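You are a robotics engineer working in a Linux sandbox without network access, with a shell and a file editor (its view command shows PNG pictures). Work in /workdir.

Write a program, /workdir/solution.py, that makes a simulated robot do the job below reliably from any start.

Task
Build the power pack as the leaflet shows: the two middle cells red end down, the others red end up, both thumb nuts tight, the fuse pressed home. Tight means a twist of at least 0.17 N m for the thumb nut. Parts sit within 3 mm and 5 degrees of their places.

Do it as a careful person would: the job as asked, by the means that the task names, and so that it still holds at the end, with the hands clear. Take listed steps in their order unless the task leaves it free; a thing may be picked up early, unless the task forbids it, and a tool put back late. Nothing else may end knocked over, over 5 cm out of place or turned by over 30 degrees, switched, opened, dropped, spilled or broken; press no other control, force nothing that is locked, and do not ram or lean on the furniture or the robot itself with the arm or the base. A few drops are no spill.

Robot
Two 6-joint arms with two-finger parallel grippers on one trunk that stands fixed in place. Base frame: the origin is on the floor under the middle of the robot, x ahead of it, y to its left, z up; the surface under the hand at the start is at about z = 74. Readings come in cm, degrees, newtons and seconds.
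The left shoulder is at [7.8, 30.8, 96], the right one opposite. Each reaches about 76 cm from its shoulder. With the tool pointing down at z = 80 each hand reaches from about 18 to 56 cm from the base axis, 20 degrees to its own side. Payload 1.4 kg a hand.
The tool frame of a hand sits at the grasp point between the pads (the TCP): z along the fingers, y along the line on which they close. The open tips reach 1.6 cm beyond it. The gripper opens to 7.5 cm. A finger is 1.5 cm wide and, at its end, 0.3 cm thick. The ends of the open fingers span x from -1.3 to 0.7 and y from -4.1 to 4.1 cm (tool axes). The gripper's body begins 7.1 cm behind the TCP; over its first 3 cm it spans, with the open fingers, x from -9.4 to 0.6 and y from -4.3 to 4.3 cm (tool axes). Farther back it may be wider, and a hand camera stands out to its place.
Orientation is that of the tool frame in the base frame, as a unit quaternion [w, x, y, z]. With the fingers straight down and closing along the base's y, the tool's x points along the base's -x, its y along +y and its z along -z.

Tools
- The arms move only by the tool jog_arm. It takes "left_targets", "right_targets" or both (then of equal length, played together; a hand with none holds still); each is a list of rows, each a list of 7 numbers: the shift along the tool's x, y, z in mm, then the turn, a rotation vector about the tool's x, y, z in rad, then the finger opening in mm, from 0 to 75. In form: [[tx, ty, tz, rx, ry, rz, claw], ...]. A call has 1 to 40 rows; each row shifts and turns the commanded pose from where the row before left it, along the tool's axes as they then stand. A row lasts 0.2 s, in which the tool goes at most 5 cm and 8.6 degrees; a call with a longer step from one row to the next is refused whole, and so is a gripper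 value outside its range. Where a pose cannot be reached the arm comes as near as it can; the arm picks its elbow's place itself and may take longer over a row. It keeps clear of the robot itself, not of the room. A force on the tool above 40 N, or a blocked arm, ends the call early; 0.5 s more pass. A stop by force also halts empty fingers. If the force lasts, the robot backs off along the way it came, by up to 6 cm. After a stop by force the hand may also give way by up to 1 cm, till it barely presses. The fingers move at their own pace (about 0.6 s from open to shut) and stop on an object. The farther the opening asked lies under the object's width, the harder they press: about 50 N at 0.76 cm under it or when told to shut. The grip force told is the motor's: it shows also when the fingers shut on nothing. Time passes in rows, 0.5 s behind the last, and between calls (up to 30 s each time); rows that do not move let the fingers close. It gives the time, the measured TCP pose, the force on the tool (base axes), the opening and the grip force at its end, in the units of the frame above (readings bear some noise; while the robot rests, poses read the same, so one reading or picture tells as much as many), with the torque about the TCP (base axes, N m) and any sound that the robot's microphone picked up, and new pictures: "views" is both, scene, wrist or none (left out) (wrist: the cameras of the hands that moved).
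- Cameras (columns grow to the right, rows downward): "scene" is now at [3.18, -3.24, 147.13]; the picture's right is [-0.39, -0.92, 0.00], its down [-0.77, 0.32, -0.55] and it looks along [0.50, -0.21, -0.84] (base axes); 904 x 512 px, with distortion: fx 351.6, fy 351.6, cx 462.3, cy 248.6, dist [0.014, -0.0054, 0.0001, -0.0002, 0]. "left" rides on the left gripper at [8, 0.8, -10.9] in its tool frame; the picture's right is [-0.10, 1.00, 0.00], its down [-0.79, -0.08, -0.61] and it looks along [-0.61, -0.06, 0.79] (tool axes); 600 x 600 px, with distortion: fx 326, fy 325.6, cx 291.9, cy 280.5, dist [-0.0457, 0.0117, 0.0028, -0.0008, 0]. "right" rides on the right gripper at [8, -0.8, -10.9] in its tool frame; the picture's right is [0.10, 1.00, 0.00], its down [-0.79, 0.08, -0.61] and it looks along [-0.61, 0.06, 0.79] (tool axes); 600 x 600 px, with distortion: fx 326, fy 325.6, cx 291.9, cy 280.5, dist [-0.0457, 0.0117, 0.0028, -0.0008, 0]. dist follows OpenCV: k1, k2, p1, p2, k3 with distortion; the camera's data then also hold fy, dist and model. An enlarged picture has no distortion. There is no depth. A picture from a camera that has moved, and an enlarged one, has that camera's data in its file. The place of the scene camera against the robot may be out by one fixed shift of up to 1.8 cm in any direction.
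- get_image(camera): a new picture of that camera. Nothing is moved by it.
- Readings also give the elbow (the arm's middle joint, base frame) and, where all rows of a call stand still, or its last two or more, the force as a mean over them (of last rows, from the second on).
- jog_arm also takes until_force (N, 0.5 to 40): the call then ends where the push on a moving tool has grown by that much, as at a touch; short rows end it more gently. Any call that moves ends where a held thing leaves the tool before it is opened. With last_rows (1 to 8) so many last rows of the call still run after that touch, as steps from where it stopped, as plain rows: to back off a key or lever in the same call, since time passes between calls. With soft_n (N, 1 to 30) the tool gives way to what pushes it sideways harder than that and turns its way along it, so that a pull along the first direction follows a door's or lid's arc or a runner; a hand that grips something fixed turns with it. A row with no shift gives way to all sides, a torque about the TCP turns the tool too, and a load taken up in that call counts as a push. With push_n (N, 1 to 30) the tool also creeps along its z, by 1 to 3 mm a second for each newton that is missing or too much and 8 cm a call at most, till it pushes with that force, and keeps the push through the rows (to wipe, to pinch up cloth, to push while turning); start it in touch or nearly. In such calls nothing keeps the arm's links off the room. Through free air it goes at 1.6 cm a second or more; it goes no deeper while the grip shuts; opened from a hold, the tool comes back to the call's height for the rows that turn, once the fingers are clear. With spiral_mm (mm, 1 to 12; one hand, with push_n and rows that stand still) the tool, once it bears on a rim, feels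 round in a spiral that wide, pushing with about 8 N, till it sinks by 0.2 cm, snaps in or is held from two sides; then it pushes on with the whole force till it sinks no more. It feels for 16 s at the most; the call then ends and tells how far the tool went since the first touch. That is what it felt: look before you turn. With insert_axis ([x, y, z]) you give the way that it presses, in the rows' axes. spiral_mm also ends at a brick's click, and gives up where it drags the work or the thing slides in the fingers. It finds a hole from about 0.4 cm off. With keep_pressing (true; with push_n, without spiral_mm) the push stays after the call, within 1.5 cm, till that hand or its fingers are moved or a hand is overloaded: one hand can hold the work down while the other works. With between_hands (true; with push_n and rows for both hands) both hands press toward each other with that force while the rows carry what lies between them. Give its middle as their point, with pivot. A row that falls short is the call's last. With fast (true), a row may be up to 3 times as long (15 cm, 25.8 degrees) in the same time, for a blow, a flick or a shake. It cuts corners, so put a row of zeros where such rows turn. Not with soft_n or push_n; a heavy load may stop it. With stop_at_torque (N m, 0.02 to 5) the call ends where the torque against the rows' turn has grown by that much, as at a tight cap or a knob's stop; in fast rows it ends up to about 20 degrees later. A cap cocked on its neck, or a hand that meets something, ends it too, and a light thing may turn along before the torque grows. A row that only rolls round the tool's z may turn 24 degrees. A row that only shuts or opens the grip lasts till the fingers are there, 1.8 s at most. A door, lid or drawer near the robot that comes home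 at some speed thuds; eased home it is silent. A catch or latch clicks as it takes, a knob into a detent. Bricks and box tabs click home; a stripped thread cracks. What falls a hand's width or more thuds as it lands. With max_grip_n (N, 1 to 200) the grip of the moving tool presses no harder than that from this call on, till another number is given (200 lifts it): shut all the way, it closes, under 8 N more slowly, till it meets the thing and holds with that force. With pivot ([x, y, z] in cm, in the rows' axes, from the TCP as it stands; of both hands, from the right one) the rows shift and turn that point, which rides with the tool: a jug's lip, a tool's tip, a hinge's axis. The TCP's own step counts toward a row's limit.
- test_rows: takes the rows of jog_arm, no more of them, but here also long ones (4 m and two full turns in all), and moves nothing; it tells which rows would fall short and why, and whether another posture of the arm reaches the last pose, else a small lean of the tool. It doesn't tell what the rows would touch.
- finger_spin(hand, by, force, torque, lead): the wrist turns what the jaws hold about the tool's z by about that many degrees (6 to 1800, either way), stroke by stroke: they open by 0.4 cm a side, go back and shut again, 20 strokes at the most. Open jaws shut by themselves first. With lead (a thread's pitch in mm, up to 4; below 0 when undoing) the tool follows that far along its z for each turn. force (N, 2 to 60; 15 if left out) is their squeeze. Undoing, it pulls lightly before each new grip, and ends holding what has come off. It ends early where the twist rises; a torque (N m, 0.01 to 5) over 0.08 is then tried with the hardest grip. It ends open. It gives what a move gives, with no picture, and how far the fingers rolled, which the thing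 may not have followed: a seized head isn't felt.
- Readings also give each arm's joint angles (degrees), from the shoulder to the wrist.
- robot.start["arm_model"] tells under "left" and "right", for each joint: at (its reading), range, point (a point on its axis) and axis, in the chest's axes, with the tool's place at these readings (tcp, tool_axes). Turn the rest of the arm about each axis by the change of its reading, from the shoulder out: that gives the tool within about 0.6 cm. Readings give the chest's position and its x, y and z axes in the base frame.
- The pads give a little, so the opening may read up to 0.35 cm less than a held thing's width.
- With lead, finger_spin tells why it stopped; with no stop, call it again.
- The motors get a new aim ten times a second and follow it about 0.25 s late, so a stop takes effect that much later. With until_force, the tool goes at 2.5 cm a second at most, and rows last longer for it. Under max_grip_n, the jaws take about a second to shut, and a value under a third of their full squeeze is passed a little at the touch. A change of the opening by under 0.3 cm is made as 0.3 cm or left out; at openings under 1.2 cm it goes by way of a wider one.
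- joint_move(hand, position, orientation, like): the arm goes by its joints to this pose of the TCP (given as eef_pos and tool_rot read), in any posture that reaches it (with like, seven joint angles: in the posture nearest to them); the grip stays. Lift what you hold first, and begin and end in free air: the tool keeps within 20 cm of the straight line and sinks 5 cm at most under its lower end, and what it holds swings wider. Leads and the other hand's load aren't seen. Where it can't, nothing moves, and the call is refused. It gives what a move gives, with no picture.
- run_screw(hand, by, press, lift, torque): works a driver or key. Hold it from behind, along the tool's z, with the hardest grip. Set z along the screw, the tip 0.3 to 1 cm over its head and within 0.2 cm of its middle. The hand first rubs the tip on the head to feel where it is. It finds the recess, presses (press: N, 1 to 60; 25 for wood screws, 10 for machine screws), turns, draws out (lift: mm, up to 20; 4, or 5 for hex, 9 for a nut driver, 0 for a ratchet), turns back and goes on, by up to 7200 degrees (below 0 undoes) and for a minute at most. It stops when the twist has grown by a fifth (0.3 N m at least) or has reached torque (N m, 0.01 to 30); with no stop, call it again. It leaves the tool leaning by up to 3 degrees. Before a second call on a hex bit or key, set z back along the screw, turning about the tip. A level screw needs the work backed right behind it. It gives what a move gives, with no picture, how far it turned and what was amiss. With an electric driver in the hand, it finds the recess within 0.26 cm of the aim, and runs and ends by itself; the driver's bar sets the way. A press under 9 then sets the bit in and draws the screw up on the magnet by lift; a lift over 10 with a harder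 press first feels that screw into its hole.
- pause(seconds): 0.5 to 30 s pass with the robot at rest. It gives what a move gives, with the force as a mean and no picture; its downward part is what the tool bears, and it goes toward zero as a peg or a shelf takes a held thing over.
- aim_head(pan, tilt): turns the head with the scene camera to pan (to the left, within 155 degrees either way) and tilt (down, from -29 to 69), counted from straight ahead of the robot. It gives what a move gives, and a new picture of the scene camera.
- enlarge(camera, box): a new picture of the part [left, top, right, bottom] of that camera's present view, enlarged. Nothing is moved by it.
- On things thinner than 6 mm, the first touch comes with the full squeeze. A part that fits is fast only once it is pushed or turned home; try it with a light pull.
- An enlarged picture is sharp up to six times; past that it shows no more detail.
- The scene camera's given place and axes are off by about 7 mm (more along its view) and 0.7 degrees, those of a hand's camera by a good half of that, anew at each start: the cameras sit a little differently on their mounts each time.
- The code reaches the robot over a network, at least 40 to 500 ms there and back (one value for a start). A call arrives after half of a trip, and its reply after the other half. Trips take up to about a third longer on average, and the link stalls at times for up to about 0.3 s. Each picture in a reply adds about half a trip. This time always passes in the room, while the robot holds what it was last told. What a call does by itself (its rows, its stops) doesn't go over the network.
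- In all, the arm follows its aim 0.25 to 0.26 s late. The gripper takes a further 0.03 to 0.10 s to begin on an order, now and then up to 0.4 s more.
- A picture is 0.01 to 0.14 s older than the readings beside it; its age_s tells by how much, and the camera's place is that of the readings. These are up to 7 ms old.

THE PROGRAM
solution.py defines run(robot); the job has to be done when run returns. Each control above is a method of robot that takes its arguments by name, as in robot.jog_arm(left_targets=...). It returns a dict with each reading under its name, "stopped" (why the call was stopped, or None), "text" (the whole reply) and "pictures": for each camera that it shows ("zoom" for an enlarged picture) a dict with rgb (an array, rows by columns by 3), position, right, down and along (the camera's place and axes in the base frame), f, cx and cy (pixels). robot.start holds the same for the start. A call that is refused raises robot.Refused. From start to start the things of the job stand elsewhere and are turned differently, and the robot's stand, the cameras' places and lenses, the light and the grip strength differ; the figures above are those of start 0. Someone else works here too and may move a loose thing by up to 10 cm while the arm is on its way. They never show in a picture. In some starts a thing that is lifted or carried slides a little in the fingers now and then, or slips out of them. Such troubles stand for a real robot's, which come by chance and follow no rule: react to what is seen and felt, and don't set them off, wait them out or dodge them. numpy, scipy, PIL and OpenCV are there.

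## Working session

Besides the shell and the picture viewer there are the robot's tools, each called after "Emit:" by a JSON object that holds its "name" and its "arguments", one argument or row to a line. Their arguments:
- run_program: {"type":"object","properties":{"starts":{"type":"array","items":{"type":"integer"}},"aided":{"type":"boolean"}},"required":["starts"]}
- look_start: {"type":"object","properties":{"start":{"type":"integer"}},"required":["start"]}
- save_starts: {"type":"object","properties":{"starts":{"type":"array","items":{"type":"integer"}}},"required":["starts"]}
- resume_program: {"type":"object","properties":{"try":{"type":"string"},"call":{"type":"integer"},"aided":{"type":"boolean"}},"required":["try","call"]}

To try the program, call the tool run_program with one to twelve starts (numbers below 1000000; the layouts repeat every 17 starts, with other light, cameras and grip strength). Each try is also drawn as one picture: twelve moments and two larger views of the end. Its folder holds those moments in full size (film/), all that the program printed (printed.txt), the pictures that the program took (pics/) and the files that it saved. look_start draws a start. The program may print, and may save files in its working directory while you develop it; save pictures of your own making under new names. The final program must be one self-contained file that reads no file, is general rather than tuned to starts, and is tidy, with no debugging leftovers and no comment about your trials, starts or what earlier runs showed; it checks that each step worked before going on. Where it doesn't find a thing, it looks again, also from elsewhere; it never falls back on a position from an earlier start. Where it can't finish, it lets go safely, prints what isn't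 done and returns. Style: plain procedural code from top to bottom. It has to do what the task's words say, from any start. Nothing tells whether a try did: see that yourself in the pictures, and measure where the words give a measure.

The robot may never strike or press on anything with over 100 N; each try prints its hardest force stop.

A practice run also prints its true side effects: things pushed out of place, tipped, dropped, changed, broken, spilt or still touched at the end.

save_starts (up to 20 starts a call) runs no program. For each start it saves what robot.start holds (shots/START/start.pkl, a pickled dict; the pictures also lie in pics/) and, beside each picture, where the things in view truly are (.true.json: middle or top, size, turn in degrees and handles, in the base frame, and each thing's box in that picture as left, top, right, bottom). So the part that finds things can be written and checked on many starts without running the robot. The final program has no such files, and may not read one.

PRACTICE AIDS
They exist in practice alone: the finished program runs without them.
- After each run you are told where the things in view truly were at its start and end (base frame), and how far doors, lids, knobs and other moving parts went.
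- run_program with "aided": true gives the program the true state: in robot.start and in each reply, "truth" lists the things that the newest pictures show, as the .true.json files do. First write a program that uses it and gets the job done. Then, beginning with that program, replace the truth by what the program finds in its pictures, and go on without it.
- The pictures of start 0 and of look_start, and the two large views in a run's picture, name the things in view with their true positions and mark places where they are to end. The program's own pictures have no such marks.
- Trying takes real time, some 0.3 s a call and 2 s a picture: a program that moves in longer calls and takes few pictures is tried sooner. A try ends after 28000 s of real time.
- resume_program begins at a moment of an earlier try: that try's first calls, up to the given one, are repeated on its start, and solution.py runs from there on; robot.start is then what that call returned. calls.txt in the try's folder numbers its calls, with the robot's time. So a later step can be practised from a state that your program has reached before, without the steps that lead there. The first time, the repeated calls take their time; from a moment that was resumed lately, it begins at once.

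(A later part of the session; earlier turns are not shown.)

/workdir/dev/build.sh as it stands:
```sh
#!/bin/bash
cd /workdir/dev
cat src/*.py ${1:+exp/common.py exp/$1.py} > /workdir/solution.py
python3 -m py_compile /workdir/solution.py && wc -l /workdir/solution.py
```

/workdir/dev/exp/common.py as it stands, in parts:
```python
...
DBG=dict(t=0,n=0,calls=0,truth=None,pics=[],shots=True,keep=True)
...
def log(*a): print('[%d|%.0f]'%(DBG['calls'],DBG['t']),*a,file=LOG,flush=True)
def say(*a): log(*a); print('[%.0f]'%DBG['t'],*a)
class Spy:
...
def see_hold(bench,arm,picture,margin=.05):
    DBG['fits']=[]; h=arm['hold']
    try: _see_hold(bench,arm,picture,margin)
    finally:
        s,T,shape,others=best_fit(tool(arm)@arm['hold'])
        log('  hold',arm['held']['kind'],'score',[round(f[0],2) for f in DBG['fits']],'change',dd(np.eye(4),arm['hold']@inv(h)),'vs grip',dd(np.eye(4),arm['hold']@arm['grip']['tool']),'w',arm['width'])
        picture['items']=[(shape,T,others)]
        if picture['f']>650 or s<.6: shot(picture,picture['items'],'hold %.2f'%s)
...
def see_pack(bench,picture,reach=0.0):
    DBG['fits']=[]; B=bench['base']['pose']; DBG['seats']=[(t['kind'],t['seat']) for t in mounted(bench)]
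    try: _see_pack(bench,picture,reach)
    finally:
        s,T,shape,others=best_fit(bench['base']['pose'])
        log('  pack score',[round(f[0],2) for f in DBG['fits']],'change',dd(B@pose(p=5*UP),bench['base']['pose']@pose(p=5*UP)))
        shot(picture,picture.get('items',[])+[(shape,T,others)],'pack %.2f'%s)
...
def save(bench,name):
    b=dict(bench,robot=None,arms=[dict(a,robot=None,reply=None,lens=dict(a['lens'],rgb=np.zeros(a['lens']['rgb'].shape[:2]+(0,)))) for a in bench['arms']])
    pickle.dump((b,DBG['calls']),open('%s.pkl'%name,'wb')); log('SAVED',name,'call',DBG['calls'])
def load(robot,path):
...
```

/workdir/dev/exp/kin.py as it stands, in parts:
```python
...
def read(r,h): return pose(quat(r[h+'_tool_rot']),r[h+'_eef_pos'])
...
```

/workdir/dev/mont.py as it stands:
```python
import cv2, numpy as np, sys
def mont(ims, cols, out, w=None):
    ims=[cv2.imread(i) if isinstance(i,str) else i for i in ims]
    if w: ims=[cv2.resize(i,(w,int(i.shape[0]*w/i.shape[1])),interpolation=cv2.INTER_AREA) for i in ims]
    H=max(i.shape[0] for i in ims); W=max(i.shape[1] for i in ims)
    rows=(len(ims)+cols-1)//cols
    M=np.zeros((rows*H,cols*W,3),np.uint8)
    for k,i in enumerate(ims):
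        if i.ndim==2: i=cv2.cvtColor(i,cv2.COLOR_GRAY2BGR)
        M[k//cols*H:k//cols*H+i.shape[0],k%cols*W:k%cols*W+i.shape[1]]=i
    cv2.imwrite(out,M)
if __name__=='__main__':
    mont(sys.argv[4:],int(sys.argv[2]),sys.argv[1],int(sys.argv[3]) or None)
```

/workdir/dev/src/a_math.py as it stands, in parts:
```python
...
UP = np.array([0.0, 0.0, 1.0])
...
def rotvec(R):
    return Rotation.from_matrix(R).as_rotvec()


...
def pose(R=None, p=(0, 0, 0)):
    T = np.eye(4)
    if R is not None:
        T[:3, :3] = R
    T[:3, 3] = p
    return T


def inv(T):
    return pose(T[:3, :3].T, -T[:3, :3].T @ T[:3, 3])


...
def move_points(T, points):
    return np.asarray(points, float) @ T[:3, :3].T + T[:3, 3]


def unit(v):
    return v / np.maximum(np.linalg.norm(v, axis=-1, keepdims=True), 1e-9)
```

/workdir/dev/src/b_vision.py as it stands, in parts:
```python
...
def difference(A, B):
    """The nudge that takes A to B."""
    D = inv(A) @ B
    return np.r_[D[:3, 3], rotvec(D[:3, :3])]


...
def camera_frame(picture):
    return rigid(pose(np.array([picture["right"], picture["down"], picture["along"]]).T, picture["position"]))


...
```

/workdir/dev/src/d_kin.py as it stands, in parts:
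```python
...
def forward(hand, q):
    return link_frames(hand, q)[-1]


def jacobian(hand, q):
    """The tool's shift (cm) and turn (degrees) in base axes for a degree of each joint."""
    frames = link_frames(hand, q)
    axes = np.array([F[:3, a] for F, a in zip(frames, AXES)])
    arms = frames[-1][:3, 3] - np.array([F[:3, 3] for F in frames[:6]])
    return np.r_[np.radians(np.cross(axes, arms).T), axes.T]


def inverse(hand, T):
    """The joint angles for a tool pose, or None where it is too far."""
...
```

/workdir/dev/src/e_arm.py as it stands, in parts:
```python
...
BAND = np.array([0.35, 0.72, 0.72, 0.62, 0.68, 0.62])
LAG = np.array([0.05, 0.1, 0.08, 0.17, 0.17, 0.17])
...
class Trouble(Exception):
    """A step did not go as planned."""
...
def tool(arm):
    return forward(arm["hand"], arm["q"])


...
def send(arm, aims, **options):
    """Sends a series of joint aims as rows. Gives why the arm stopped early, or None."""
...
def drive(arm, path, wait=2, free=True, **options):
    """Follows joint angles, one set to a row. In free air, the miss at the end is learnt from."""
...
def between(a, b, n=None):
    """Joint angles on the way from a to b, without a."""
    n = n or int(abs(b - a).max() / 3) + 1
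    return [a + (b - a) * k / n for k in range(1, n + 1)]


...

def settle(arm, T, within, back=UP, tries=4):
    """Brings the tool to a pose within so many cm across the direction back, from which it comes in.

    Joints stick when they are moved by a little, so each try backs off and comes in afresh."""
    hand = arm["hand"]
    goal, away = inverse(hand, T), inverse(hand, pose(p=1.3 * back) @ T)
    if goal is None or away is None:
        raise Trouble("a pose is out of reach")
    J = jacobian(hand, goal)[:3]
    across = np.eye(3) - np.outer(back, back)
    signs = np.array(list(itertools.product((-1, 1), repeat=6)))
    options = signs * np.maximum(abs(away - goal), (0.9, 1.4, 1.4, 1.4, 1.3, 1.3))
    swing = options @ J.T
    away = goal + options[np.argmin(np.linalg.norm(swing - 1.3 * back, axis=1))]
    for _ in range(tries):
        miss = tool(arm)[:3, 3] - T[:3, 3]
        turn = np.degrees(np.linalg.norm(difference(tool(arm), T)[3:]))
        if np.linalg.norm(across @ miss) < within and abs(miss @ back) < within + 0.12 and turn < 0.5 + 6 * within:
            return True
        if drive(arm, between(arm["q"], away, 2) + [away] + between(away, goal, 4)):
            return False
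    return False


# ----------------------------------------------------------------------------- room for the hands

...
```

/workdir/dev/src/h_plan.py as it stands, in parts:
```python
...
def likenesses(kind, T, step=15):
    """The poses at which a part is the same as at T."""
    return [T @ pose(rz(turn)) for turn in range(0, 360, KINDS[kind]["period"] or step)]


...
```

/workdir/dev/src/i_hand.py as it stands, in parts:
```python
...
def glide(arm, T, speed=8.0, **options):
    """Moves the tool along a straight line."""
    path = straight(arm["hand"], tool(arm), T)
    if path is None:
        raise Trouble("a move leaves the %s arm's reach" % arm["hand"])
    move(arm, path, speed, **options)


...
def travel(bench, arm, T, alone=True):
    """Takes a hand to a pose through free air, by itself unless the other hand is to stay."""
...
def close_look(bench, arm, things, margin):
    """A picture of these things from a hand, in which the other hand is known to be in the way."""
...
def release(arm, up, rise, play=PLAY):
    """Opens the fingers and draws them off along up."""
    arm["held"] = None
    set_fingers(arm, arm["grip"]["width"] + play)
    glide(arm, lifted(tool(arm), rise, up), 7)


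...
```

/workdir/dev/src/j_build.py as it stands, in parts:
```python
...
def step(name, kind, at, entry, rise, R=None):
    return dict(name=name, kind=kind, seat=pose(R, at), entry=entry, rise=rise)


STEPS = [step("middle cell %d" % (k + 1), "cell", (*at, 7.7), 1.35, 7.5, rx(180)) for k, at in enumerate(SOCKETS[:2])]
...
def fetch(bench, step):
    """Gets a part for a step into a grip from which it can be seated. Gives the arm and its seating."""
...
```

```bash
cd /workdir/dev; python3 - <<'E'
import re
s=open('src/e_arm.py').read()
a=s.index('def settle(arm'); b=s.index('# ----------------------------------------------------------------------------- room for the hands')
new='''def dip_onto(arm, goal, depth, span):
    """Lines the held part up over the pose goal, and lowers it through that pose and by depth further.

    Joints stick when they are moved by a little. So those that are off back away and come in afresh,
    and the shoulder alone does the lowering. span is how far out the part's turn matters."""
    used = [0, 1, 2, 5]
    for tries_left in range(7, -1, -1):
        T, J = tool(arm) @ arm["hold"], jacobian(arm["hand"], arm["q"])
        shift = J[:3] + np.cross(np.radians(J[3:].T), T[:3, 3] - tool(arm)[:3, 3]).T
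        miss = np.r_[goal[:3, 3] - T[:3, 3], np.degrees(rotvec(goal[:3, :3] @ T[:3, :3].T))[2]]
        change = np.zeros(6)
        change[used] = np.linalg.solve(np.r_[shift, J[5:]][:, used], miss)
        sideways = np.linalg.norm(shift - np.outer(shift[:, 1], shift[2] / shift[2, 1]), axis=0)
        off = abs(change) * (sideways + (0, 0, 0, 0, 0, np.radians(span))) > 0.07 - 0.005 * tries_left
        log('   line', tries_left, (change * sideways)[used], change[5].round(2), 'above', -miss[2].round(2))
        if not off.any() or not tries_left:
            break
        there = arm["q"] + off * change
        away = there + off * (0.9, 0, -1.3, 0, 0, 1.3)
        drive(arm, between(arm["q"], away, 2) + [away] + between(away, there, 4))
    drive(arm, between(arm["q"], arm["q"] + (0, change[1] - depth / shift[2, 1], 0, 0, 0, 0), 4), free=False)


'''
open('src/e_arm.py','w').write(s[:a]+new+s[b:])
E
cat > exp/e13.py <<'E'
def run(robot):
    robot=Spy(robot); bench=load(robot,'/workdir/runs/017_start9/f6.pkl'); step=STEPS[6]
    arm,seating=fetch(bench,step); part,base=arm['held'],bench['base']; h=arm['hand']
    local=min(likenesses(step['kind'],step['seat'],5),key=lambda A:np.linalg.norm(difference(base['pose']@A,seating['part'])[3:]))
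    at=lambda z,off=(0,0): base['pose']@pose(p=(*off,z))@local
    aim=lambda z,off=(0,0): at(z,off)@inv(arm['hold'])
    def miss(): 
        P=inv(base['pose'])@tool(arm)@arm['hold']
        return np.r_[P[:3,3]-local[:3,3],np.degrees(rotvec(P[:3,:3]@local[:3,:3].T))].round(2)
    def sight(reach=0):
        p=close_look(bench,arm,[part,base],.5+reach); see_hold(bench,arm,p); see_pack(bench,p,reach)
    T=aim(step['rise']); travel(bench,arm,T@pose(p=(0,8,0))); sight(2)
    glide(arm,aim(step['rise']))
    for off in ((0,0),(.1,0),(-.1,0),(0,.1),(0,-.1),(.18,0),(-.18,0),(0,.18),(0,-.18),(0,0)):
        glide(arm,aim(4.15,off),5); sight()
        t0=DBG['t']; dip_onto(arm,at(3.65,off),.65,5.6); m1=miss()
        say(off,'%.0fs'%(DBG['t']-t0),'->',m1,arm['reply'][h+'_force'])
    for z in (1.8,.8,-.25):
        glide(arm,aim(z),3,free=False); say(z,miss(),arm['reply'][h+'_force'])
        if miss()[2]>max(z,0)+.45: sight(); return
    sight(); part['seat']=local; release(arm,UP,4.0,1.0); p=close_look(bench,arm,[base],1); see_pack(bench,p,1); save(bench,'s7')
E
./build.sh e13; ls ../runs | tail -5
```

```text
1682 /workdir/solution.py
016_start14
017_start14
017_start9
018_start9
019_start9
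```

Emit:
{"name": "resume_program", "arguments": {
  "try": "017_start9",
  "call": 166
}}

```text
start 9: the program ran to its end; ended at 530 s after 66 calls; force stops 0; side effects: bp frame is still touched; picture: runs/020_start9/film.png
truly, at the start (base frame, cm): pack base middle [36.7, -3.4, 78.9], turned -87.0 degrees; cell middle [38.5, 26.1, 77.2], turned 122.0 degrees; cell middle [44.0, 13.4, 77.6], turned -102.0 degrees; cell middle [43.1, 8.9, 77.6], turned -102.0 degrees; cell middle [39.7, 19.0, 77.6], turned -102.0 degrees; cell middle [38.7, 14.5, 77.6], turned -102.0 degrees; cell middle [25.5, -0.1, 77.2], turned 32.0 degrees; spacer frame middle [23.7, 17.6, 74.4], turned -92.0 degrees; wide contact cap middle [47.0, -6.9, 74.6], turned 167.0 degrees; narrow contact cap middle [29.0, -15.8, 74.6], turned 83.0 degrees; protection board middle [35.1, -40.3, 75.4], turned -60.0 degrees; thumb nut middle [20.6, 3.2, 74.7], turned -110.0 degrees; thumb nut middle [30.3, -27.0, 74.7], turned 180.0 degrees; fuse middle [47.7, -25.0, 74.4], turned -97.0 degrees; board rest middle [37.2, -22.2, 75.0], turned -90.0 degrees; cell holder middle [41.4, 14.0, 74.8], turned -102.0 degrees
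truly, at the end (base frame, cm): pack base middle [36.7, -3.4, 78.9], turned -87.0 degrees; cell middle [38.3, -3.4, 78.5], turned -88.0 degrees; cell middle [35.1, -6.2, 78.5], turned -174.0 degrees; cell middle [38.3, -0.6, 78.5], turned 172.0 degrees; cell middle [34.9, -0.8, 78.5], turned 171.0 degrees; cell middle [35.0, -3.6, 78.5], turned 92.0 degrees; spacer frame middle [36.9, -3.3, 84.3], turned -87.0 degrees; wide contact cap middle [47.0, -6.9, 74.6], turned 167.0 degrees; narrow contact cap middle [29.0, -15.8, 74.6], turned 83.0 degrees; thumb nut middle [20.6, 3.2, 74.7], turned -110.0 degrees; thumb nut middle [30.3, -27.0, 74.7], turned 180.0 degrees; fuse middle [47.7, -25.0, 74.4], turned -97.0 degrees; cell holder middle [41.3, 13.9, 74.8], turned -103.0 degrees; board rest middle [37.2, -22.2, 75.0], turned -90.0 degrees; leaflet middle [61.9, -1.5, 87.3], turned -90.0 degrees; blue plug middle [23.1, 41.5, 74.6], turned -90.0 degrees
[406] (0, 0) 17s -> [ 0.05 -0.03  3.54 -0.81 -1.08 -0.25] [-1.9, -1.1, -0.9]
[426] (0.1, 0) 17s -> [ 0.09 -0.06  3.52 -0.99 -0.56  0.03] [-0.9, 1.4, 0.4]
[439] (-0.1, 0) 12s -> [-0.12 -0.03  3.63 -0.23  0.01 -0.18] [-0.3, 0.3, 0.5]
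[447] (0, 0.1) 6s -> [ 0.08 -0.02  3.24 -0.64 -0.47  0.04] [-0.4, 0.1, -0.8]
[455] (0, -0.1) 6s -> [ 0.02 -0.08  3.32 -0.84 -0.62  0.15] [-0.6, -0.7, -0.5]
[463] (0.18, 0) 6s -> [ 0.18 -0.04  3.54 -0.75 -0.51 -0.12] [-1.3, -1.0, 0.5]
[474] (-0.18, 0) 9s -> [-0.15 -0.02  3.48 -0.52 -0.45 -0.11] [-3.3, -1.7, -0.6]
[494] (0, 0.18) 18s -> [-0.07  0.1   3.59 -0.15 -0.4   0.03] [-1.7, -1.4, 0.7]
[507] (0, -0.18) 12s -> [ 0.04 -0.25  3.47 -0.48 -0.44  0.16] [-1.0, -0.2, 1.4]
[527] (0, 0) 18s -> [-0.17  0.18  3.63  0.49  0.49 -0.15] [-0.9, 0.5, 0.1]
[530] 1.8 [-0.15  0.24  3.45  0.65  0.65 -0.16] [1.2, 2.1, 7.4]
```

```bash
cd /workdir/runs/020_start9; cut -c1-190 log.txt | head -120
```

```text
[168|383]   hold frame score [0.65, 0.65, 0.65, 0.33, 0.25, 0.26] change [-0. -0.  0.  0. -0. -0.] vs grip [-0.21 -0.01  0.01 -0.37 -0.08 -0.26] w 5.82
[168|383]   pack score [0.82] change [-0.14  0.13 -0.03 -0.03  0.36 -0.05]
[171|389]   hold frame score [0.81, 0.81] change [-0. -0.  0.  0. -0.  0.] vs grip [-0.21 -0.01  0.01 -0.37 -0.08 -0.26] w 5.82
[171|389]   pack score [0.76] change [ 0.04 -0.04  0.01  0.35  0.58  0.26]
[171|389]    line 7 [ 0.04  0.    0.04 -0.02] -0.34 above 0.53
[172|392]    line 6 [ 0.05  0.   -0.37 -0.01] -0.18 above 0.22
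[173|395]    line 5 [-0.    0.    0.13 -0.02] -0.25 above 0.63
[174|398]    line 4 [-0.01  0.    0.11 -0.01] -0.17 above 0.65
[175|401]    line 3 [-0.04  0.    0.06 -0.01] -0.13 above 0.66
[176|404]    line 2 [ 0.03  0.    0.01 -0.01] -0.11 above 0.62
[177|406] (0, 0) 17s -> [ 0.05 -0.03  3.54 -0.81 -1.08 -0.25] [-1.9, -1.1, -0.9]
[179|408]   hold frame score [0.82, 0.82] change [ 0. -0.  0. -0. -0. -0.] vs grip [-0.21 -0.01  0.01 -0.37 -0.08 -0.26] w 5.82
[179|408]   pack score [0.78] change [ 0.03  0.03 -0.01  0.04 -0.02 -0.19]
[179|408]    line 7 [-0.    0.   -0.27  0.02] 0.21 above 0.76
[180|412]    line 6 [ 0.02  0.   -0.14  0.  ] 0.07 above 0.92
[181|415]    line 5 [ 0.01  0.   -0.15  0.  ] 0.05 above 0.91
[182|418]    line 4 [0.08 0.   0.11 0.  ] 0.01 above 1.14
[183|420]    line 3 [-0.05  0.   -0.12 -0.  ] -0.05 above 0.95
[184|423]    line 2 [-0.  0.  0. -0.] -0.01 above 1.07
[185|426] (0.1, 0) 17s -> [ 0.09 -0.06  3.52 -0.99 -0.56  0.03] [-0.9, 1.4, 0.4]
[187|428]   hold frame score [0.77, 0.77] change [-0.  0.  0.  0. -0.  0.] vs grip [-0.21 -0.01  0.01 -0.37 -0.08 -0.26] w 5.82
[187|428]   pack score [0.8] change [-0.08 -0.06 -0.04 -0.   -0.03  0.23]
[187|428]    line 7 [ 0.15  0.   -0.12 -0.01] -0.2 above 0.82
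[188|431]    line 6 [-0.01  0.    0.15 -0.02] -0.21 above 1.06
[189|434]    line 5 [-0.03  0.   -0.3  -0.02] -0.26 above 0.61
[190|437]    line 4 [-0.01  0.    0.03 -0.02] -0.21 above 0.87
[191|439] (-0.1, 0) 12s -> [-0.12 -0.03  3.63 -0.23  0.01 -0.18] [-0.3, 0.3, 0.5]
[193|441]   hold frame score [0.82, 0.82] change [ 0.  0. -0.  0. -0.  0.] vs grip [-0.21 -0.01  0.01 -0.37 -0.08 -0.26] w 5.82
[193|441]   pack score [0.77] change [ 0.02  0.01  0.09  0.07  0.   -0.11]
[193|441]    line 7 [-0.07  0.   -0.01 -0.02] -0.22 above 0.41
[194|445]    line 6 [-0.    0.   -0.03  0.  ] 0.04 above 0.4
[195|447] (0, 0.1) 6s -> [ 0.08 -0.02  3.24 -0.64 -0.47  0.04] [-0.4, 0.1, -0.8]
[197|449]   hold frame score [0.83, 0.83] change [-0.  0. -0. -0. -0. -0.] vs grip [-0.21 -0.01  0.01 -0.37 -0.08 -0.26] w 5.82
[197|449]   pack score [0.73] change [ 0.08  0.05 -0.01 -0.05  0.07 -0.18]
[197|449]    line 7 [-0.01  0.   -0.27  0.01] 0.19 above 0.47
[198|453]    line 6 [-0.    0.   -0.02  0.02] 0.23 above 0.72
[199|455] (0, -0.1) 6s -> [ 0.02 -0.08  3.32 -0.84 -0.62  0.15] [-0.6, -0.7, -0.5]
[201|457]   hold frame score [0.82, 0.82] change [-0. -0. -0. -0.  0. -0.] vs grip [-0.21 -0.01  0.01 -0.37 -0.08 -0.26] w 5.82
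[201|457]   pack score [0.77] change [ 0.04  0.05 -0.02  0.14 -0.02  0.02]
[201|457]    line 7 [-0.15  0.    0.01 -0.01] -0.16 above 0.54
[202|461]    line 6 [ 0.01  0.    0.02 -0.01] -0.07 above 0.53
[203|463] (0.18, 0) 6s -> [ 0.18 -0.04  3.54 -0.75 -0.51 -0.12] [-1.3, -1.0, 0.5]
[205|465]   hold frame score [0.83, 0.83] change [-0.  0. -0.  0.  0.  0.] vs grip [-0.21 -0.01  0.01 -0.37 -0.08 -0.26] w 5.82
[205|465]   pack score [0.74] change [-0.1  -0.1   0.05 -0.12  0.    0.14]
[205|465]    line 7 [ 0.19  0.   -0.21 -0.01] -0.2 above 0.31
[206|469]    line 6 [ 0.01  0.    0.02 -0.02] -0.24 above 0.51
[207|472]    line 5 [-0.01  0.    0.02 -0.01] -0.12 above 0.53
[208|474] (-0.18, 0) 9s -> [-0.15 -0.02  3.48 -0.52 -0.45 -0.11] [-3.3, -1.7, -0.6]
[210|476]   hold frame score [0.76, 0.76] change [-0.  0. -0. -0.  0.  0.] vs grip [-0.21 -0.01  0.01 -0.37 -0.08 -0.26] w 5.82
[210|476]   pack score [0.82] change [ 0.04  0.04 -0.11 -0.12  0.03 -0.  ]
[210|476]    line 7 [-0.13  0.   -0.06 -0.  ] -0.06 above 0.93
[211|480]    line 6 [-0.09  0.   -0.17 -0.01] -0.07 above 0.73
[212|483]    line 5 [0.12 0.   0.03 0.  ] 0.02 above 0.86
[213|486]    line 4 [0.05 0.   0.06 0.  ] 0.01 above 0.88
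[214|488]    line 3 [-0.02  0.    0.28  0.  ] 0.04 above 1.1
[215|491]    line 2 [-0.03  0.    0.01 -0.  ] -0.02 above 0.85
[216|494] (0, 0.18) 18s -> [-0.07  0.1   3.59 -0.15 -0.4   0.03] [-1.7, -1.4, 0.7]
[218|496]   hold frame score [0.83, 0.83] change [-0.  0. -0.  0.  0.  0.] vs grip [-0.21 -0.01  0.01 -0.37 -0.08 -0.26] w 5.82
[218|496]   pack score [0.74] change [ 0.   -0.02  0.11  0.01  0.05 -0.11]
[218|496]    line 7 [ 0.13  0.   -0.08  0.01] 0.07 above 0.39
[219|499]    line 6 [-0.04  0.   -0.07  0.  ] 0.06 above 0.37
[220|502]    line 5 [ 0.02  0.   -0.07  0.01] 0.15 above 0.34
[221|505]    line 4 [-0.04  0.   -0.01  0.  ] 0.05 above 0.39
[222|507] (0, -0.18) 12s -> [ 0.04 -0.25  3.47 -0.48 -0.44  0.16] [-1.0, -0.2, 1.4]
[224|510]   hold frame score [0.84, 0.84] change [-0.  0. -0. -0.  0.  0.] vs grip [-0.21 -0.01  0.01 -0.37 -0.08 -0.26] w 5.82
[224|510]   pack score [0.73] change [ 0.04  0.06 -0.02  0.16  0.01 -0.02]
[224|510]    line 7 [-0.07  0.   -0.24 -0.01] -0.12 above 0.38
[225|513]    line 6 [ 0.02  0.   -0.1  -0.01] -0.09 above 0.49
[226|516]    line 5 [ 0.01  0.    0.21 -0.02] -0.23 above 0.69
[227|519]    line 4 [ 0.    0.   -0.08 -0.02] -0.21 above 0.36
[228|522]    line 3 [ 0.02  0.    0.15 -0.01] -0.15 above 0.48
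[229|525]    line 2 [ 0.    0.    0.04 -0.01] -0.15 above 0.18
[230|527] (0, 0) 18s -> [-0.17  0.18  3.63  0.49  0.49 -0.15] [-0.9, 0.5, 0.1]
[231|530] 1.8 [-0.15  0.24  3.45  0.65  0.65 -0.16] [1.2, 2.1, 7.4]
[232|530]   hold frame score [0.55, 0.84] change [-0.02  0.   -0.01  0.1   1.21 -0.01] vs grip [-0.23 -0.01  0.01 -0.27  1.13 -0.27] w 5.82
[232|530]   pack score [0.76] change [-0.   -0.02 -0.11 -0.17 -0.08  0.05]
```

```bash
cd /workdir/dev; ls ../runs/020_start9 | head -40; cat show.py; python3 show.py 020_start9 1-4
```

```text
calls.txt
d001_168.jpg
d002_171.jpg
d003_179.jpg
d004_187.jpg
d005_193.jpg
d006_197.jpg
d007_201.jpg
d008_205.jpg
d009_210.jpg
d010_218.jpg
d011_224.jpg
d012_232.jpg
film
film.png
log.txt
p001.pkl
p002.pkl
p003.pkl
p004.pkl
p005.pkl
p006.pkl
p007.pkl
p008.pkl
p009.pkl
p010.pkl
p011.pkl
p012.pkl
pics
printed.txt
solution.py
import sys,glob,cv2
sys.path.insert(0,'/workdir/dev')
from mont import mont
run=sorted(glob.glob('/workdir/runs/*%s*'%sys.argv[1]))[-1]
fs=[]
for a in sys.argv[2:]:
    if a.isdigit(): fs+=glob.glob(run+'/d%03d_*.jpg'%int(a))
    elif '-' in a and a.replace('-','').isdigit(): 
        x,y=map(int,a.split('-')); fs+=[f for k in range(x,y+1) for f in glob.glob(run+'/d%03d_*.jpg'%k)]
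    else: fs+=sorted(glob.glob(run+'/'+a))
print([f.split('/')[-1] for f in fs])
n=len(fs); cols=1 if n==1 else 2 if n<=4 else 3 if n<=9 else 4
mont([cv2.imread(f) for f in fs],cols,'/workdir/dev/a.png',{1:800,2:560,3:430,4:350}[cols])
['d001_168.jpg', 'd002_171.jpg', 'd003_179.jpg', 'd004_187.jpg']
```

View /workdir/dev/a.png

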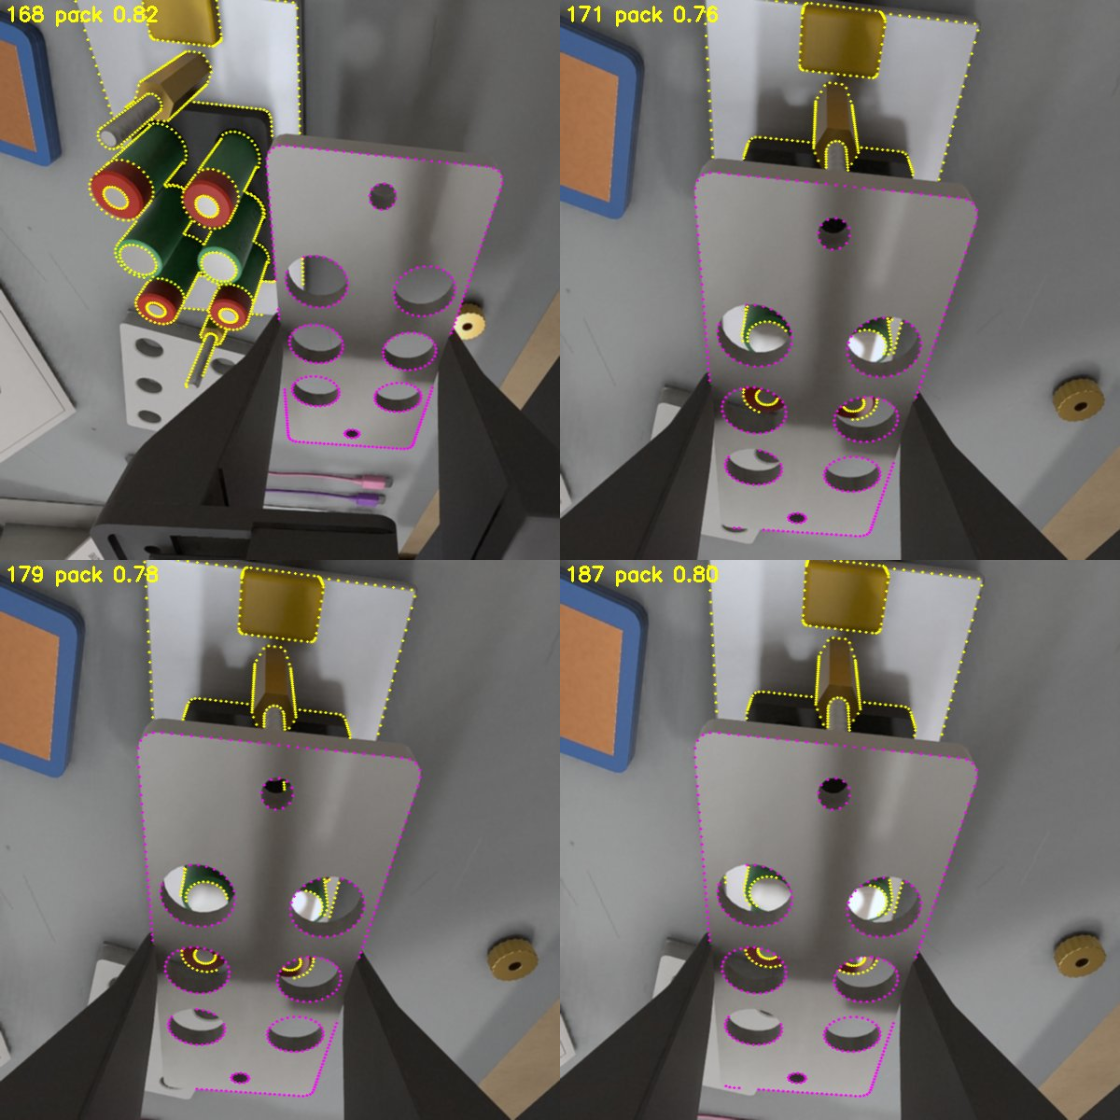

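```bash
cd /workdir/dev; cat > exp/e14.py <<'E'
def run(robot):
    robot=Spy(robot); bench=load(robot,'/workdir/runs/017_start9/f6.pkl'); step=STEPS[6]; DBG['shots']=False
    arm,seating=fetch(bench,step); part,base=arm['held'],bench['base']; h=arm['hand']
    local=min(likenesses(step['kind'],step['seat'],5),key=lambda A:np.linalg.norm(difference(base['pose']@A,seating['part'])[3:]))
    T=base['pose']@pose(p=(0,0,6.5))@local@inv(arm['hold']); travel(bench,arm,T@pose(p=(0,8,0)))
    p=close_look(bench,arm,[part,base],2); see_pack(bench,p,2)
    q0=arm['q'].copy(); P0=tool(arm); J=jacobian(h,q0); B0=base['pose'].copy(); say(q0,np.linalg.norm(J[:3],axis=0))
    def land(j,amp,rows,wait):
        e=np.eye(6)[j]; s=np.sign(amp); b=BAND[j]+(j==1)*.95*np.sin(np.radians(q0[1])); r=q0-arm['offset']
        aims=[r+e*(amp+s*b)*k for k in (.6,1,1)]+[r+e*(amp*(1-k/rows)-s*b-(k<rows)*LAG[j]*amp/rows/.2) for k in range(rows+1)]
        send(arm,aims+aims[-1:]*wait+[r])
        return arm['q']-q0
    out={}
    for j in range(5):
        for amp in (1.5,-1.5,1.5,-1.5):
            d=land(j,amp,3,3); p=close_look(bench,arm,[base],.5); base['pose']=B0; see_pack(bench,p,0); see_pack(bench,p,0)
            cam=camera_frame(DBG['last']['pictures']['zoom'])
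            log('BACKLASH',j,amp,d.round(2),'pack',(base['pose']@pose(p=5*UP))[:3,3]-(B0@pose(p=5*UP))[:3,3],'stale',cam[:3,3]-move_points(forward(h,arm['q']-arm['offset']),(8,-.8,-10.9)))
    for j,amp,rows,wait in [(2,-1.3,4,2),(2,-1.3,1,2),(2,-2.5,2,2),(2,-2.5,6,2),(2,1.3,2,2),(3,1.5,2,2),(3,1.5,4,2),(3,-1.5,2,4),(3,-2.5,4,4),(3,1.5,1,5),(1,-1.5,2,2),(1,-1.5,4,2)]:
        ds=[]
        for k in range(6):
            d=land(j,amp,rows,wait); ds.append(np.r_[d,(tool(arm)[:3,3]-P0[:3,3])@unit(J[:3,j])])
        ds=np.array(ds); log('REP',j,amp,rows,wait,'cm',ds[:,6],'sd %.3f'%ds[:,6].std(),'joint sd',ds[:,:6].std(0))
E
./build.sh e14
```

```text
1684 /workdir/solution.py
```

Emit:
{"name": "resume_program", "arguments": {
  "try": "017_start9",
  "call": 166
}}

```text
start 9: the program ran to its end; ended at 655 s after 114 calls; force stops 0; side effects: bp frame is still touched; picture: runs/021_start9/film.png
truly, at the start (base frame, cm): pack base middle [36.7, -3.4, 78.9], turned -87.0 degrees; cell middle [38.5, 26.1, 77.2], turned 122.0 degrees; cell middle [44.0, 13.4, 77.6], turned -102.0 degrees; cell middle [43.1, 8.9, 77.6], turned -102.0 degrees; cell middle [39.7, 19.0, 77.6], turned -102.0 degrees; cell middle [38.7, 14.5, 77.6], turned -102.0 degrees; cell middle [25.5, -0.1, 77.2], turned 32.0 degrees; spacer frame middle [23.7, 17.6, 74.4], turned -92.0 degrees; wide contact cap middle [47.0, -6.9, 74.6], turned 167.0 degrees; narrow contact cap middle [29.0, -15.8, 74.6], turned 83.0 degrees; protection board middle [35.1, -40.3, 75.4], turned -60.0 degrees; thumb nut middle [20.6, 3.2, 74.7], turned -110.0 degrees; thumb nut middle [30.3, -27.0, 74.7], turned 180.0 degrees; fuse middle [47.7, -25.0, 74.4], turned -97.0 degrees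; board rest middle [37.2, -22.2, 75.0], turned -90.0 degrees; cell holder middle [41.4, 14.0, 74.8], turned -102.0 degrees
truly, at the end (base frame, cm): pack base middle [36.7, -3.4, 78.9], turned -87.0 degrees; cell middle [38.3, -3.4, 78.5], turned -88.0 degrees; cell middle [38.5, -6.1, 78.5], turned 171.0 degrees; cell middle [35.1, -6.2, 78.5], turned -174.0 degrees; cell middle [38.3, -0.6, 78.5], turned 172.0 degrees; cell middle [34.9, -0.8, 78.5], turned 171.0 degrees; cell middle [35.0, -3.6, 78.5], turned 92.0 degrees; spacer frame middle [28.7, -4.0, 87.6], turned -87.0 degrees; wide contact cap middle [47.0, -6.9, 74.6], turned 167.0 degrees; narrow contact cap middle [29.0, -15.8, 74.6], turned 83.0 degrees; protection board middle [35.1, -40.3, 75.4], turned -60.0 degrees; thumb nut middle [20.6, 3.2, 74.7], turned -110.0 degrees; thumb nut middle [30.3, -27.0, 74.7], turned 180.0 degrees; board rest middle [37.2, -22.2, 75.0], turned -90.0 degrees; blue plug middle [23.1, 41.5, 74.6], turned -90.0 degrees; cell holder middle [41.3, 13.9, 74.8], turned -103.0 degrees
[382] [ 50.02  17.94 104.74  49.9   -6.48 -41.79] [0.59 0.57 0.7  0.43 0.29 0.08]
```

```bash
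cd /workdir/runs/021_start9; grep -E "BACKLASH|REP" log.txt | cut -d' ' -f2- | cut -c1-190
```

```text
BACKLASH 0 1.5 [ 0.03 -0.03  0.06 -0.04 -0.01 -0.06] pack [ 0.01 -0.   -0.02] stale [-0.06 -0.1   0.03]
BACKLASH 0 -1.5 [-0.09  0.09 -0.1   0.13 -0.01  0.07] pack [-0.13  0.1  -0.02] stale [-0.05 -0.13  0.01]
BACKLASH 0 1.5 [ 0.01 -0.03  0.09 -0.06  0.    0.01] pack [ 0.02 -0.02 -0.02] stale [-0.05 -0.12  0.03]
BACKLASH 0 -1.5 [-0.14  0.    0.12 -0.11 -0.01  0.02] pack [-0.05  0.08 -0.04] stale [-0.07 -0.13  0.06]
BACKLASH 1 1.5 [-0.14 -0.22  0.08  0.04 -0.01 -0.14] pack [-0.08  0.06 -0.04] stale [-0.1  -0.1   0.01]
BACKLASH 1 -1.5 [-0.21 -0.49  0.18 -0.15  0.01  0.06] pack [-0.03  0.01 -0.07] stale [-0.05 -0.12  0.09]
BACKLASH 1 1.5 [-0.2   0.06  0.17 -0.11 -0.03 -0.04] pack [-0.04  0.05 -0.03] stale [-0.08 -0.11  0.05]
BACKLASH 1 -1.5 [-0.19 -0.41  0.22 -0.15 -0.12 -0.08] pack [-0.08  0.08 -0.06] stale [-0.09 -0.09  0.08]
BACKLASH 2 1.5 [-0.08 -0.31  0.32 -0.13 -0.    0.  ] pack [-0.07  0.12 -0.06] stale [-0.06 -0.14  0.07]
BACKLASH 2 -1.5 [-0.25 -0.3  -0.12 -0.03 -0.11 -0.06] pack [-0.04  0.04 -0.07] stale [-0.08 -0.13  0.05]
BACKLASH 2 1.5 [-0.12 -0.34  0.29 -0.06  0.    0.05] pack [-0.06  0.08 -0.04] stale [-0.04 -0.13  0.04]
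BACKLASH 2 -1.5 [-0.13 -0.31 -0.39 -0.09  0.04 -0.01] pack [-0.05  0.04 -0.07] stale [-0.08 -0.11  0.06]
BACKLASH 3 1.5 [-0.15 -0.29 -0.48  0.32  0.01 -0.04] pack [-0.05  0.04 -0.04] stale [-0.06 -0.12 -0.  ]
BACKLASH 3 -1.5 [-0.18 -0.33 -0.39  0.14 -0.1  -0.06] pack [-0.09  0.05 -0.05] stale [-0.06 -0.1   0.03]
BACKLASH 3 1.5 [-0.24 -0.29 -0.42  0.13 -0.09  0.05] pack [-0.06  0.01 -0.04] stale [-0.06 -0.11  0.01]
BACKLASH 3 -1.5 [-0.18 -0.24 -0.37  0.27  0.01  0.  ] pack [-0.04  0.02 -0.06] stale [-0.06 -0.13  0.02]
BACKLASH 4 1.5 [-0.21 -0.25 -0.34  0.27  0.   -0.03] pack [-0.06  0.04 -0.07] stale [-0.09 -0.13  0.03]
BACKLASH 4 -1.5 [-0.25 -0.27 -0.31  0.25 -0.   -0.06] pack [-0.01  0.   -0.06] stale [-0.09 -0.13  0.03]
BACKLASH 4 1.5 [-0.21 -0.17 -0.41  0.37 -0.   -0.04] pack [-0.04  0.02 -0.07] stale [-0.11 -0.14  0.02]
BACKLASH 4 -1.5 [-0.25 -0.31 -0.21  0.17 -0.24 -0.13] pack [-0.02  0.03 -0.06] stale [-0.1  -0.13  0.06]
REP 2 -1.3 4 2 cm [ 0.07 -0.27  0.03 -0.12 -0.28  0.13] sd 0.163 joint sd [0.06 0.03 0.24 0.02 0.05 0.08]
REP 2 -1.3 1 2 cm [ 0.04 -0.07 -0.04  0.17 -0.02  0.02] sd 0.079 joint sd [0.06 0.03 0.12 0.04 0.06 0.04]
REP 2 -2.5 2 2 cm [-0.11 -0.06  0.1   0.03 -0.21 -0.03] sd 0.099 joint sd [0.07 0.04 0.17 0.05 0.05 0.06]
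REP 2 -2.5 6 2 cm [ 0.21  0.09  0.01 -0.11 -0.03 -0.53] sd 0.231 joint sd [0.02 0.05 0.29 0.06 0.04 0.05]
REP 2 1.3 2 2 cm [-0.31  0.07 -0.19 -0.18  0.    0.13] sd 0.159 joint sd [0.04 0.04 0.21 0.05 0.05 0.04]
REP 3 1.5 2 2 cm [0.13 0.09 0.04 0.09 0.05 0.1 ] sd 0.030 joint sd [0.05 0.05 0.09 0.12 0.06 0.05]
REP 3 1.5 4 2 cm [0.18 0.06 0.1  0.11 0.15 0.14] sd 0.041 joint sd [0.04 0.04 0.08 0.16 0.05 0.03]
REP 3 -1.5 2 4 cm [ 0.11  0.08 -0.07 -0.03 -0.03  0.09] sd 0.070 joint sd [0.03 0.02 0.07 0.21 0.01 0.03]
REP 3 -2.5 4 4 cm [-0.01  0.03 -0.05  0.06  0.02 -0.01] sd 0.033 joint sd [0.06 0.04 0.08 0.14 0.05 0.04]
REP 3 1.5 1 5 cm [ 0.1  -0.06 -0.15 -0.06 -0.06  0.09] sd 0.091 joint sd [0.04 0.05 0.06 0.24 0.02 0.03]
REP 1 -1.5 2 2 cm [-0.19 -0.14 -0.18 -0.08 -0.22 -0.41] sd 0.104 joint sd [0.07 0.14 0.1  0.07 0.06 0.06]
REP 1 -1.5 4 2 cm [-0.46 -0.42 -0.44 -0.42 -0.56 -0.45] sd 0.048 joint sd [0.02 0.05 0.07 0.06 0.   0.03]
```

```bash
cd /workdir/dev
python3 - <<'E'
s=open('src/e_arm.py').read()
a=s.index('def dip_onto(arm'); b=s.index('# ----------------------------------------------------------------------------- room for the hands')
new='''def steering(arm, goal):
    """The changes of the turret, shoulder, wrist and roll that take the held part to the place and heading of goal.

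    Also gives the part's shift for a degree of each joint."""
    T, J, used = tool(arm) @ arm["hold"], jacobian(arm["hand"], arm["q"]), [0, 1, 3, 5]
    shift = J[:3] + np.cross(np.radians(J[3:].T), T[:3, 3] - tool(arm)[:3, 3]).T
    miss = np.r_[goal[:3, 3] - T[:3, 3], np.degrees(rotvec(goal[:3, :3] @ T[:3, :3].T))[2]]
    change = np.zeros(6)
    change[used] = np.linalg.solve(np.r_[shift, J[5:]][:, used], miss)
    return change, shift


def trim(arm, goal, span, within):
    """Sets the joints so that lowering the shoulder alone takes the held part, out to span, to the pose goal.

    Joints stick when they are moved by a little, so those that are off back away and come in afresh.
    Tells whether any had to."""
    change, shift = steering(arm, goal)
    sideways = np.linalg.norm(shift - np.outer(shift[:, 1], shift[2] / shift[2, 1]), axis=0)
    off = abs(change) * (sideways + (0, 0, 0, 0, 0, np.radians(span))) > within
    log('   trim', (change * sideways)[[0, 3]], change[5].round(2), 'above', ((tool(arm) @ arm["hold"])[2, 3] - goal[2, 3]).round(2))
    if off.any():
        there = arm["q"] + off * change
        away = there + off * (0.9, 0, 0, np.copysign(1.7, shift[2, 3]), 0, 1.4)
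        drive(arm, between(arm["q"], away, 2) + [away] + between(away, there, 4))
    return off.any()


def dip(arm, goal, depth):
    """Lowers the shoulder alone, until the held part is by depth below the pose goal."""
    change, shift = steering(arm, goal)
    drive(arm, between(arm["q"], arm["q"] + (0, change[1] - depth / shift[2, 1], 0, 0, 0, 0), 4), free=False)


def hovering(hand, T, height):
    """The tool's pose from which the shoulder alone lowers it by height to T."""
    q = inverse(hand, T)
    if q is None:
        raise Trouble("a place is out of the %s arm's reach" % hand)
    return forward(hand, q + (0, height / jacobian(hand, q)[2, 1], 0, 0, 0, 0))


'''
open('src/e_arm.py','w').write(s[:a]+new+s[b:])
s=open('exp/e13.py').read()
s=s.replace("""        glide(arm,aim(4.15,off),5); sight()
        t0=DBG['t']; dip_onto(arm,at(3.65,off),.65,5.6); m1=miss()
""","""        t0=DBG['t']; glide(arm,hovering(h,aim(3.65,off),.6),5)
        for k in range(8):
            sight()
            if not trim(arm,at(3.65,off),5.6,.04+.005*k): break
        dip(arm,at(3.65,off),.8); m1=miss()
""").replace("say(off,'%.0fs'","say(off,k,'%.0fs'").replace("step=STEPS[6]","step=STEPS[6]; DBG['keep']=False")
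open('exp/e13.py','w').write(s)
E
./build.sh e13
```

```text
1704 /workdir/solution.py
```

Emit:
{"name": "resume_program", "arguments": {
  "try": "017_start9",
  "call": 166
}}

```text
start 9: the program ran to its end; ended at 554 s after 98 calls; force stops 0; side effects: none; picture: runs/022_start9/film.png
truly, at the start (base frame, cm): pack base middle [36.7, -3.4, 78.9], turned -87.0 degrees; cell middle [38.5, 26.1, 77.2], turned 122.0 degrees; cell middle [44.0, 13.4, 77.6], turned -102.0 degrees; cell middle [43.1, 8.9, 77.6], turned -102.0 degrees; cell middle [39.7, 19.0, 77.6], turned -102.0 degrees; cell middle [38.7, 14.5, 77.6], turned -102.0 degrees; cell middle [25.5, -0.1, 77.2], turned 32.0 degrees; spacer frame middle [23.7, 17.6, 74.4], turned -92.0 degrees; wide contact cap middle [47.0, -6.9, 74.6], turned 167.0 degrees; narrow contact cap middle [29.0, -15.8, 74.6], turned 83.0 degrees; protection board middle [35.1, -40.3, 75.4], turned -60.0 degrees; thumb nut middle [20.6, 3.2, 74.7], turned -110.0 degrees; thumb nut middle [30.3, -27.0, 74.7], turned 180.0 degrees; fuse middle [47.7, -25.0, 74.4], turned -97.0 degrees; board rest middle [37.2, -22.2, 75.0], turned -90.0 degrees; cell holder middle [41.4, 14.0, 74.8], turned -102.0 degrees
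truly, at the end (base frame, cm): pack base middle [36.7, -3.4, 78.9], turned -87.0 degrees; cell middle [38.3, -3.4, 78.6], turned -88.0 degrees; cell middle [38.5, -6.1, 78.5], turned 171.0 degrees; cell middle [35.1, -6.2, 78.5], turned -174.0 degrees; cell middle [38.3, -0.6, 78.5], turned 172.0 degrees; cell middle [34.9, -0.8, 78.5], turned 171.0 degrees; cell middle [35.0, -3.6, 78.5], turned 92.0 degrees; spacer frame middle [36.7, -3.4, 80.6], turned -87.0 degrees; wide contact cap middle [47.0, -6.9, 74.6], turned 167.0 degrees; narrow contact cap middle [29.0, -15.8, 74.6], turned 83.0 degrees; thumb nut middle [20.6, 3.2, 74.7], turned -110.0 degrees; thumb nut middle [30.3, -27.0, 74.7], turned 180.0 degrees; fuse middle [47.7, -25.0, 74.4], turned -97.0 degrees; cell holder middle [41.3, 13.9, 74.8], turned -103.0 degrees; board rest middle [37.2, -22.2, 75.0], turned -90.0 degrees; leaflet middle [61.9, -1.5, 87.3], turned -90.0 degrees
[403] (0, 0) 3 16s -> [ 0.05 -0.1   3.07 -1.18 -1.14  0.08] [-2.3, -1.6, -0.2]
[426] (0.1, 0) 5 23s -> [ 0.07 -0.09  3.48  0.07 -0.03  0.23] [-2.9, -1.5, 0.0]
[438] (-0.1, 0) 2 12s -> [-0.02 -0.11  2.91 -0.49 -0.51 -0.03] [-3.4, -2.9, -1.7]
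[457] (0, 0.1) 4 19s -> [ 0.05 -0.03  2.93 -0.59 -0.46 -0.01] [-1.0, -1.1, -0.3]
[477] (0, -0.1) 4 19s -> [ 0.08 -0.08  2.93 -0.64 -0.39  0.01] [-3.1, -2.5, -1.9]
[492] (0.18, 0) 3 16s -> [ 0.16 -0.    3.55  0.08 -0.08  0.1 ] [-3.4, -2.0, 2.1]
[505] (-0.18, 0) 2 12s -> [ 0.06 -0.07  2.95 -0.27 -0.48  0.04] [-1.9, -0.6, -0.8]
[517] (0, 0.18) 2 12s -> [ 0.05  0.11  3.44 -0.75 -0.58  0.04] [-3.9, -2.0, -1.2]
[533] (0, -0.18) 3 16s -> [ 0.02 -0.29  3.61 -0.36 -0.3   0.28] [-3.9, -2.4, 1.1]
[541] (0, 0) 1 9s -> [ 0.02 -0.09  3.21 -0.53 -0.5   0.12] [-3.2, -1.5, -0.5]
[544] 1.8 [-0.06  0.07  1.89  0.21  0.06 -0.01] [-0.7, 0.8, 0.9]
[546] 0.8 [-0.06  0.01  0.79  0.14  0.13  0.07] [0.3, 1.1, -0.5]
[548] -0.25 [-0.02 -0.   -0.11  0.14  0.13  0.07] [-0.8, 0.4, 1.7]
```

```bash
cd /workdir/runs/022_start9; grep -E "trim|->" log.txt | cut -c1-100
```

```text
[171|389]    trim [0.11 0.26] -0.57 above 0.65
[173|393]    trim [-0.17  0.13] -0.03 above 0.66
[175|396]    trim [-0.05 -0.05] 0.03 above 0.61
[177|400]    trim [0.04 0.01] 0.04 above 0.61
[178|403] (0, 0) 3 16s -> [ 0.05 -0.1   3.07 -1.18 -1.14  0.08] [-2.3, -1.6, -0.2]
[180|405]    trim [-0.04 -0.27] 0.16 above 0.51
[182|408]    trim [ 0.11 -0.03] 0.06 above 0.54
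[184|412]    trim [-0.05 -0.04] 0.07 above 0.57
[186|416]    trim [-0.06 -0.04] 0.07 above 0.57
[188|419]    trim [ 0.08 -0.05] 0.09 above 0.55
[190|423]    trim [-0.05 -0.06] 0.08 above 0.58
[191|426] (0.1, 0) 5 23s -> [ 0.07 -0.09  3.48  0.07 -0.03  0.23] [-2.9, -1.5, 0.0]
[193|428]    trim [ 0.05 -0.03] 0.25 above 0.35
[195|431]    trim [ 0.05 -0.02] -0.06 above 0.35
[197|435]    trim [-0.03 -0.02] -0.08 above 0.38
[198|438] (-0.1, 0) 2 12s -> [-0.02 -0.11  2.91 -0.49 -0.51 -0.03] [-3.4, -2.9, -1.7]
[200|440]    trim [-0.04 -0.  ] 0.05 above 0.59
[202|444]    trim [0.05 0.  ] 0.07 above 0.58
[204|447]    trim [-0.08 -0.  ] 0.04 above 0.62
[206|451]    trim [0.07 0.02] 0.05 above 0.59
[208|454]    trim [-0.    0.02] 0.03 above 0.62
[209|457] (0, 0.1) 4 19s -> [ 0.05 -0.03  2.93 -0.59 -0.46 -0.01] [-1.0, -1.1, -0.3]
[211|459]    trim [0.09 0.05] 0.21 above 0.61
[213|463]    trim [-0.05  0.04] 0.14 above 0.66
[215|467]    trim [0.08 0.05] 0.19 above 0.66
[217|470]    trim [-0.11  0.14] 0.12 above 0.69
[219|474]    trim [ 0.03 -0.01] 0.2 above 0.66
[220|477] (0, -0.1) 4 19s -> [ 0.08 -0.08  2.93 -0.64 -0.39  0.01] [-3.1, -2.5, -1.9]
[222|479]    trim [-0.05  0.06] -0.03 above 0.69
[224|482]    trim [0.04 0.05] 0.03 above 0.66
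[226|486]    trim [0.06 0.03] 0.02 above 0.68
[228|490]    trim [-0.01  0.04] 0.02 above 0.68
[229|492] (0.18, 0) 3 16s -> [ 0.16 -0.    3.55  0.08 -0.08  0.1 ] [-3.4, -2.0, 2.1]
[231|495]    trim [ 0.25 -0.19] 0.22 above 0.36
[233|498]    trim [ 0.01 -0.12] 0.19 above 0.45
[235|502]    trim [0.05 0.05] 0.15 above 0.51
[236|505] (-0.18, 0) 2 12s -> [ 0.06 -0.07  2.95 -0.27 -0.48  0.04] [-1.9, -0.6, -0.8]
[238|507]    trim [0.02 0.23] 0.25 above 0.44
[240|510]    trim [0.  0.1] 0.01 above 0.42
[242|514]    trim [-0.   -0.02] 0.06 above 0.4
[243|517] (0, 0.18) 2 12s -> [ 0.05  0.11  3.44 -0.75 -0.58  0.04] [-3.9, -2.0, -1.2]
[245|519]    trim [ 0.25 -0.  ] 0.3 above 0.83
[247|523]    trim [-0.09 -0.03] 0.19 above 0.88
[249|526]    trim [-0.09 -0.04] 0.19 above 0.88
[251|530]    trim [-0.05 -0.03] 0.2 above 0.87
[252|533] (0, -0.18) 3 16s -> [ 0.02 -0.29  3.61 -0.36 -0.3   0.28] [-3.9, -2.4, 1.1]
[254|535]    trim [-0.   0.2] 0.03 above 0.49
[256|538]    trim [-0.02  0.02] 0.1 above 0.45
[257|541] (0, 0) 1 9s -> [ 0.02 -0.09  3.21 -0.53 -0.5   0.12] [-3.2, -1.5, -0.5]
```

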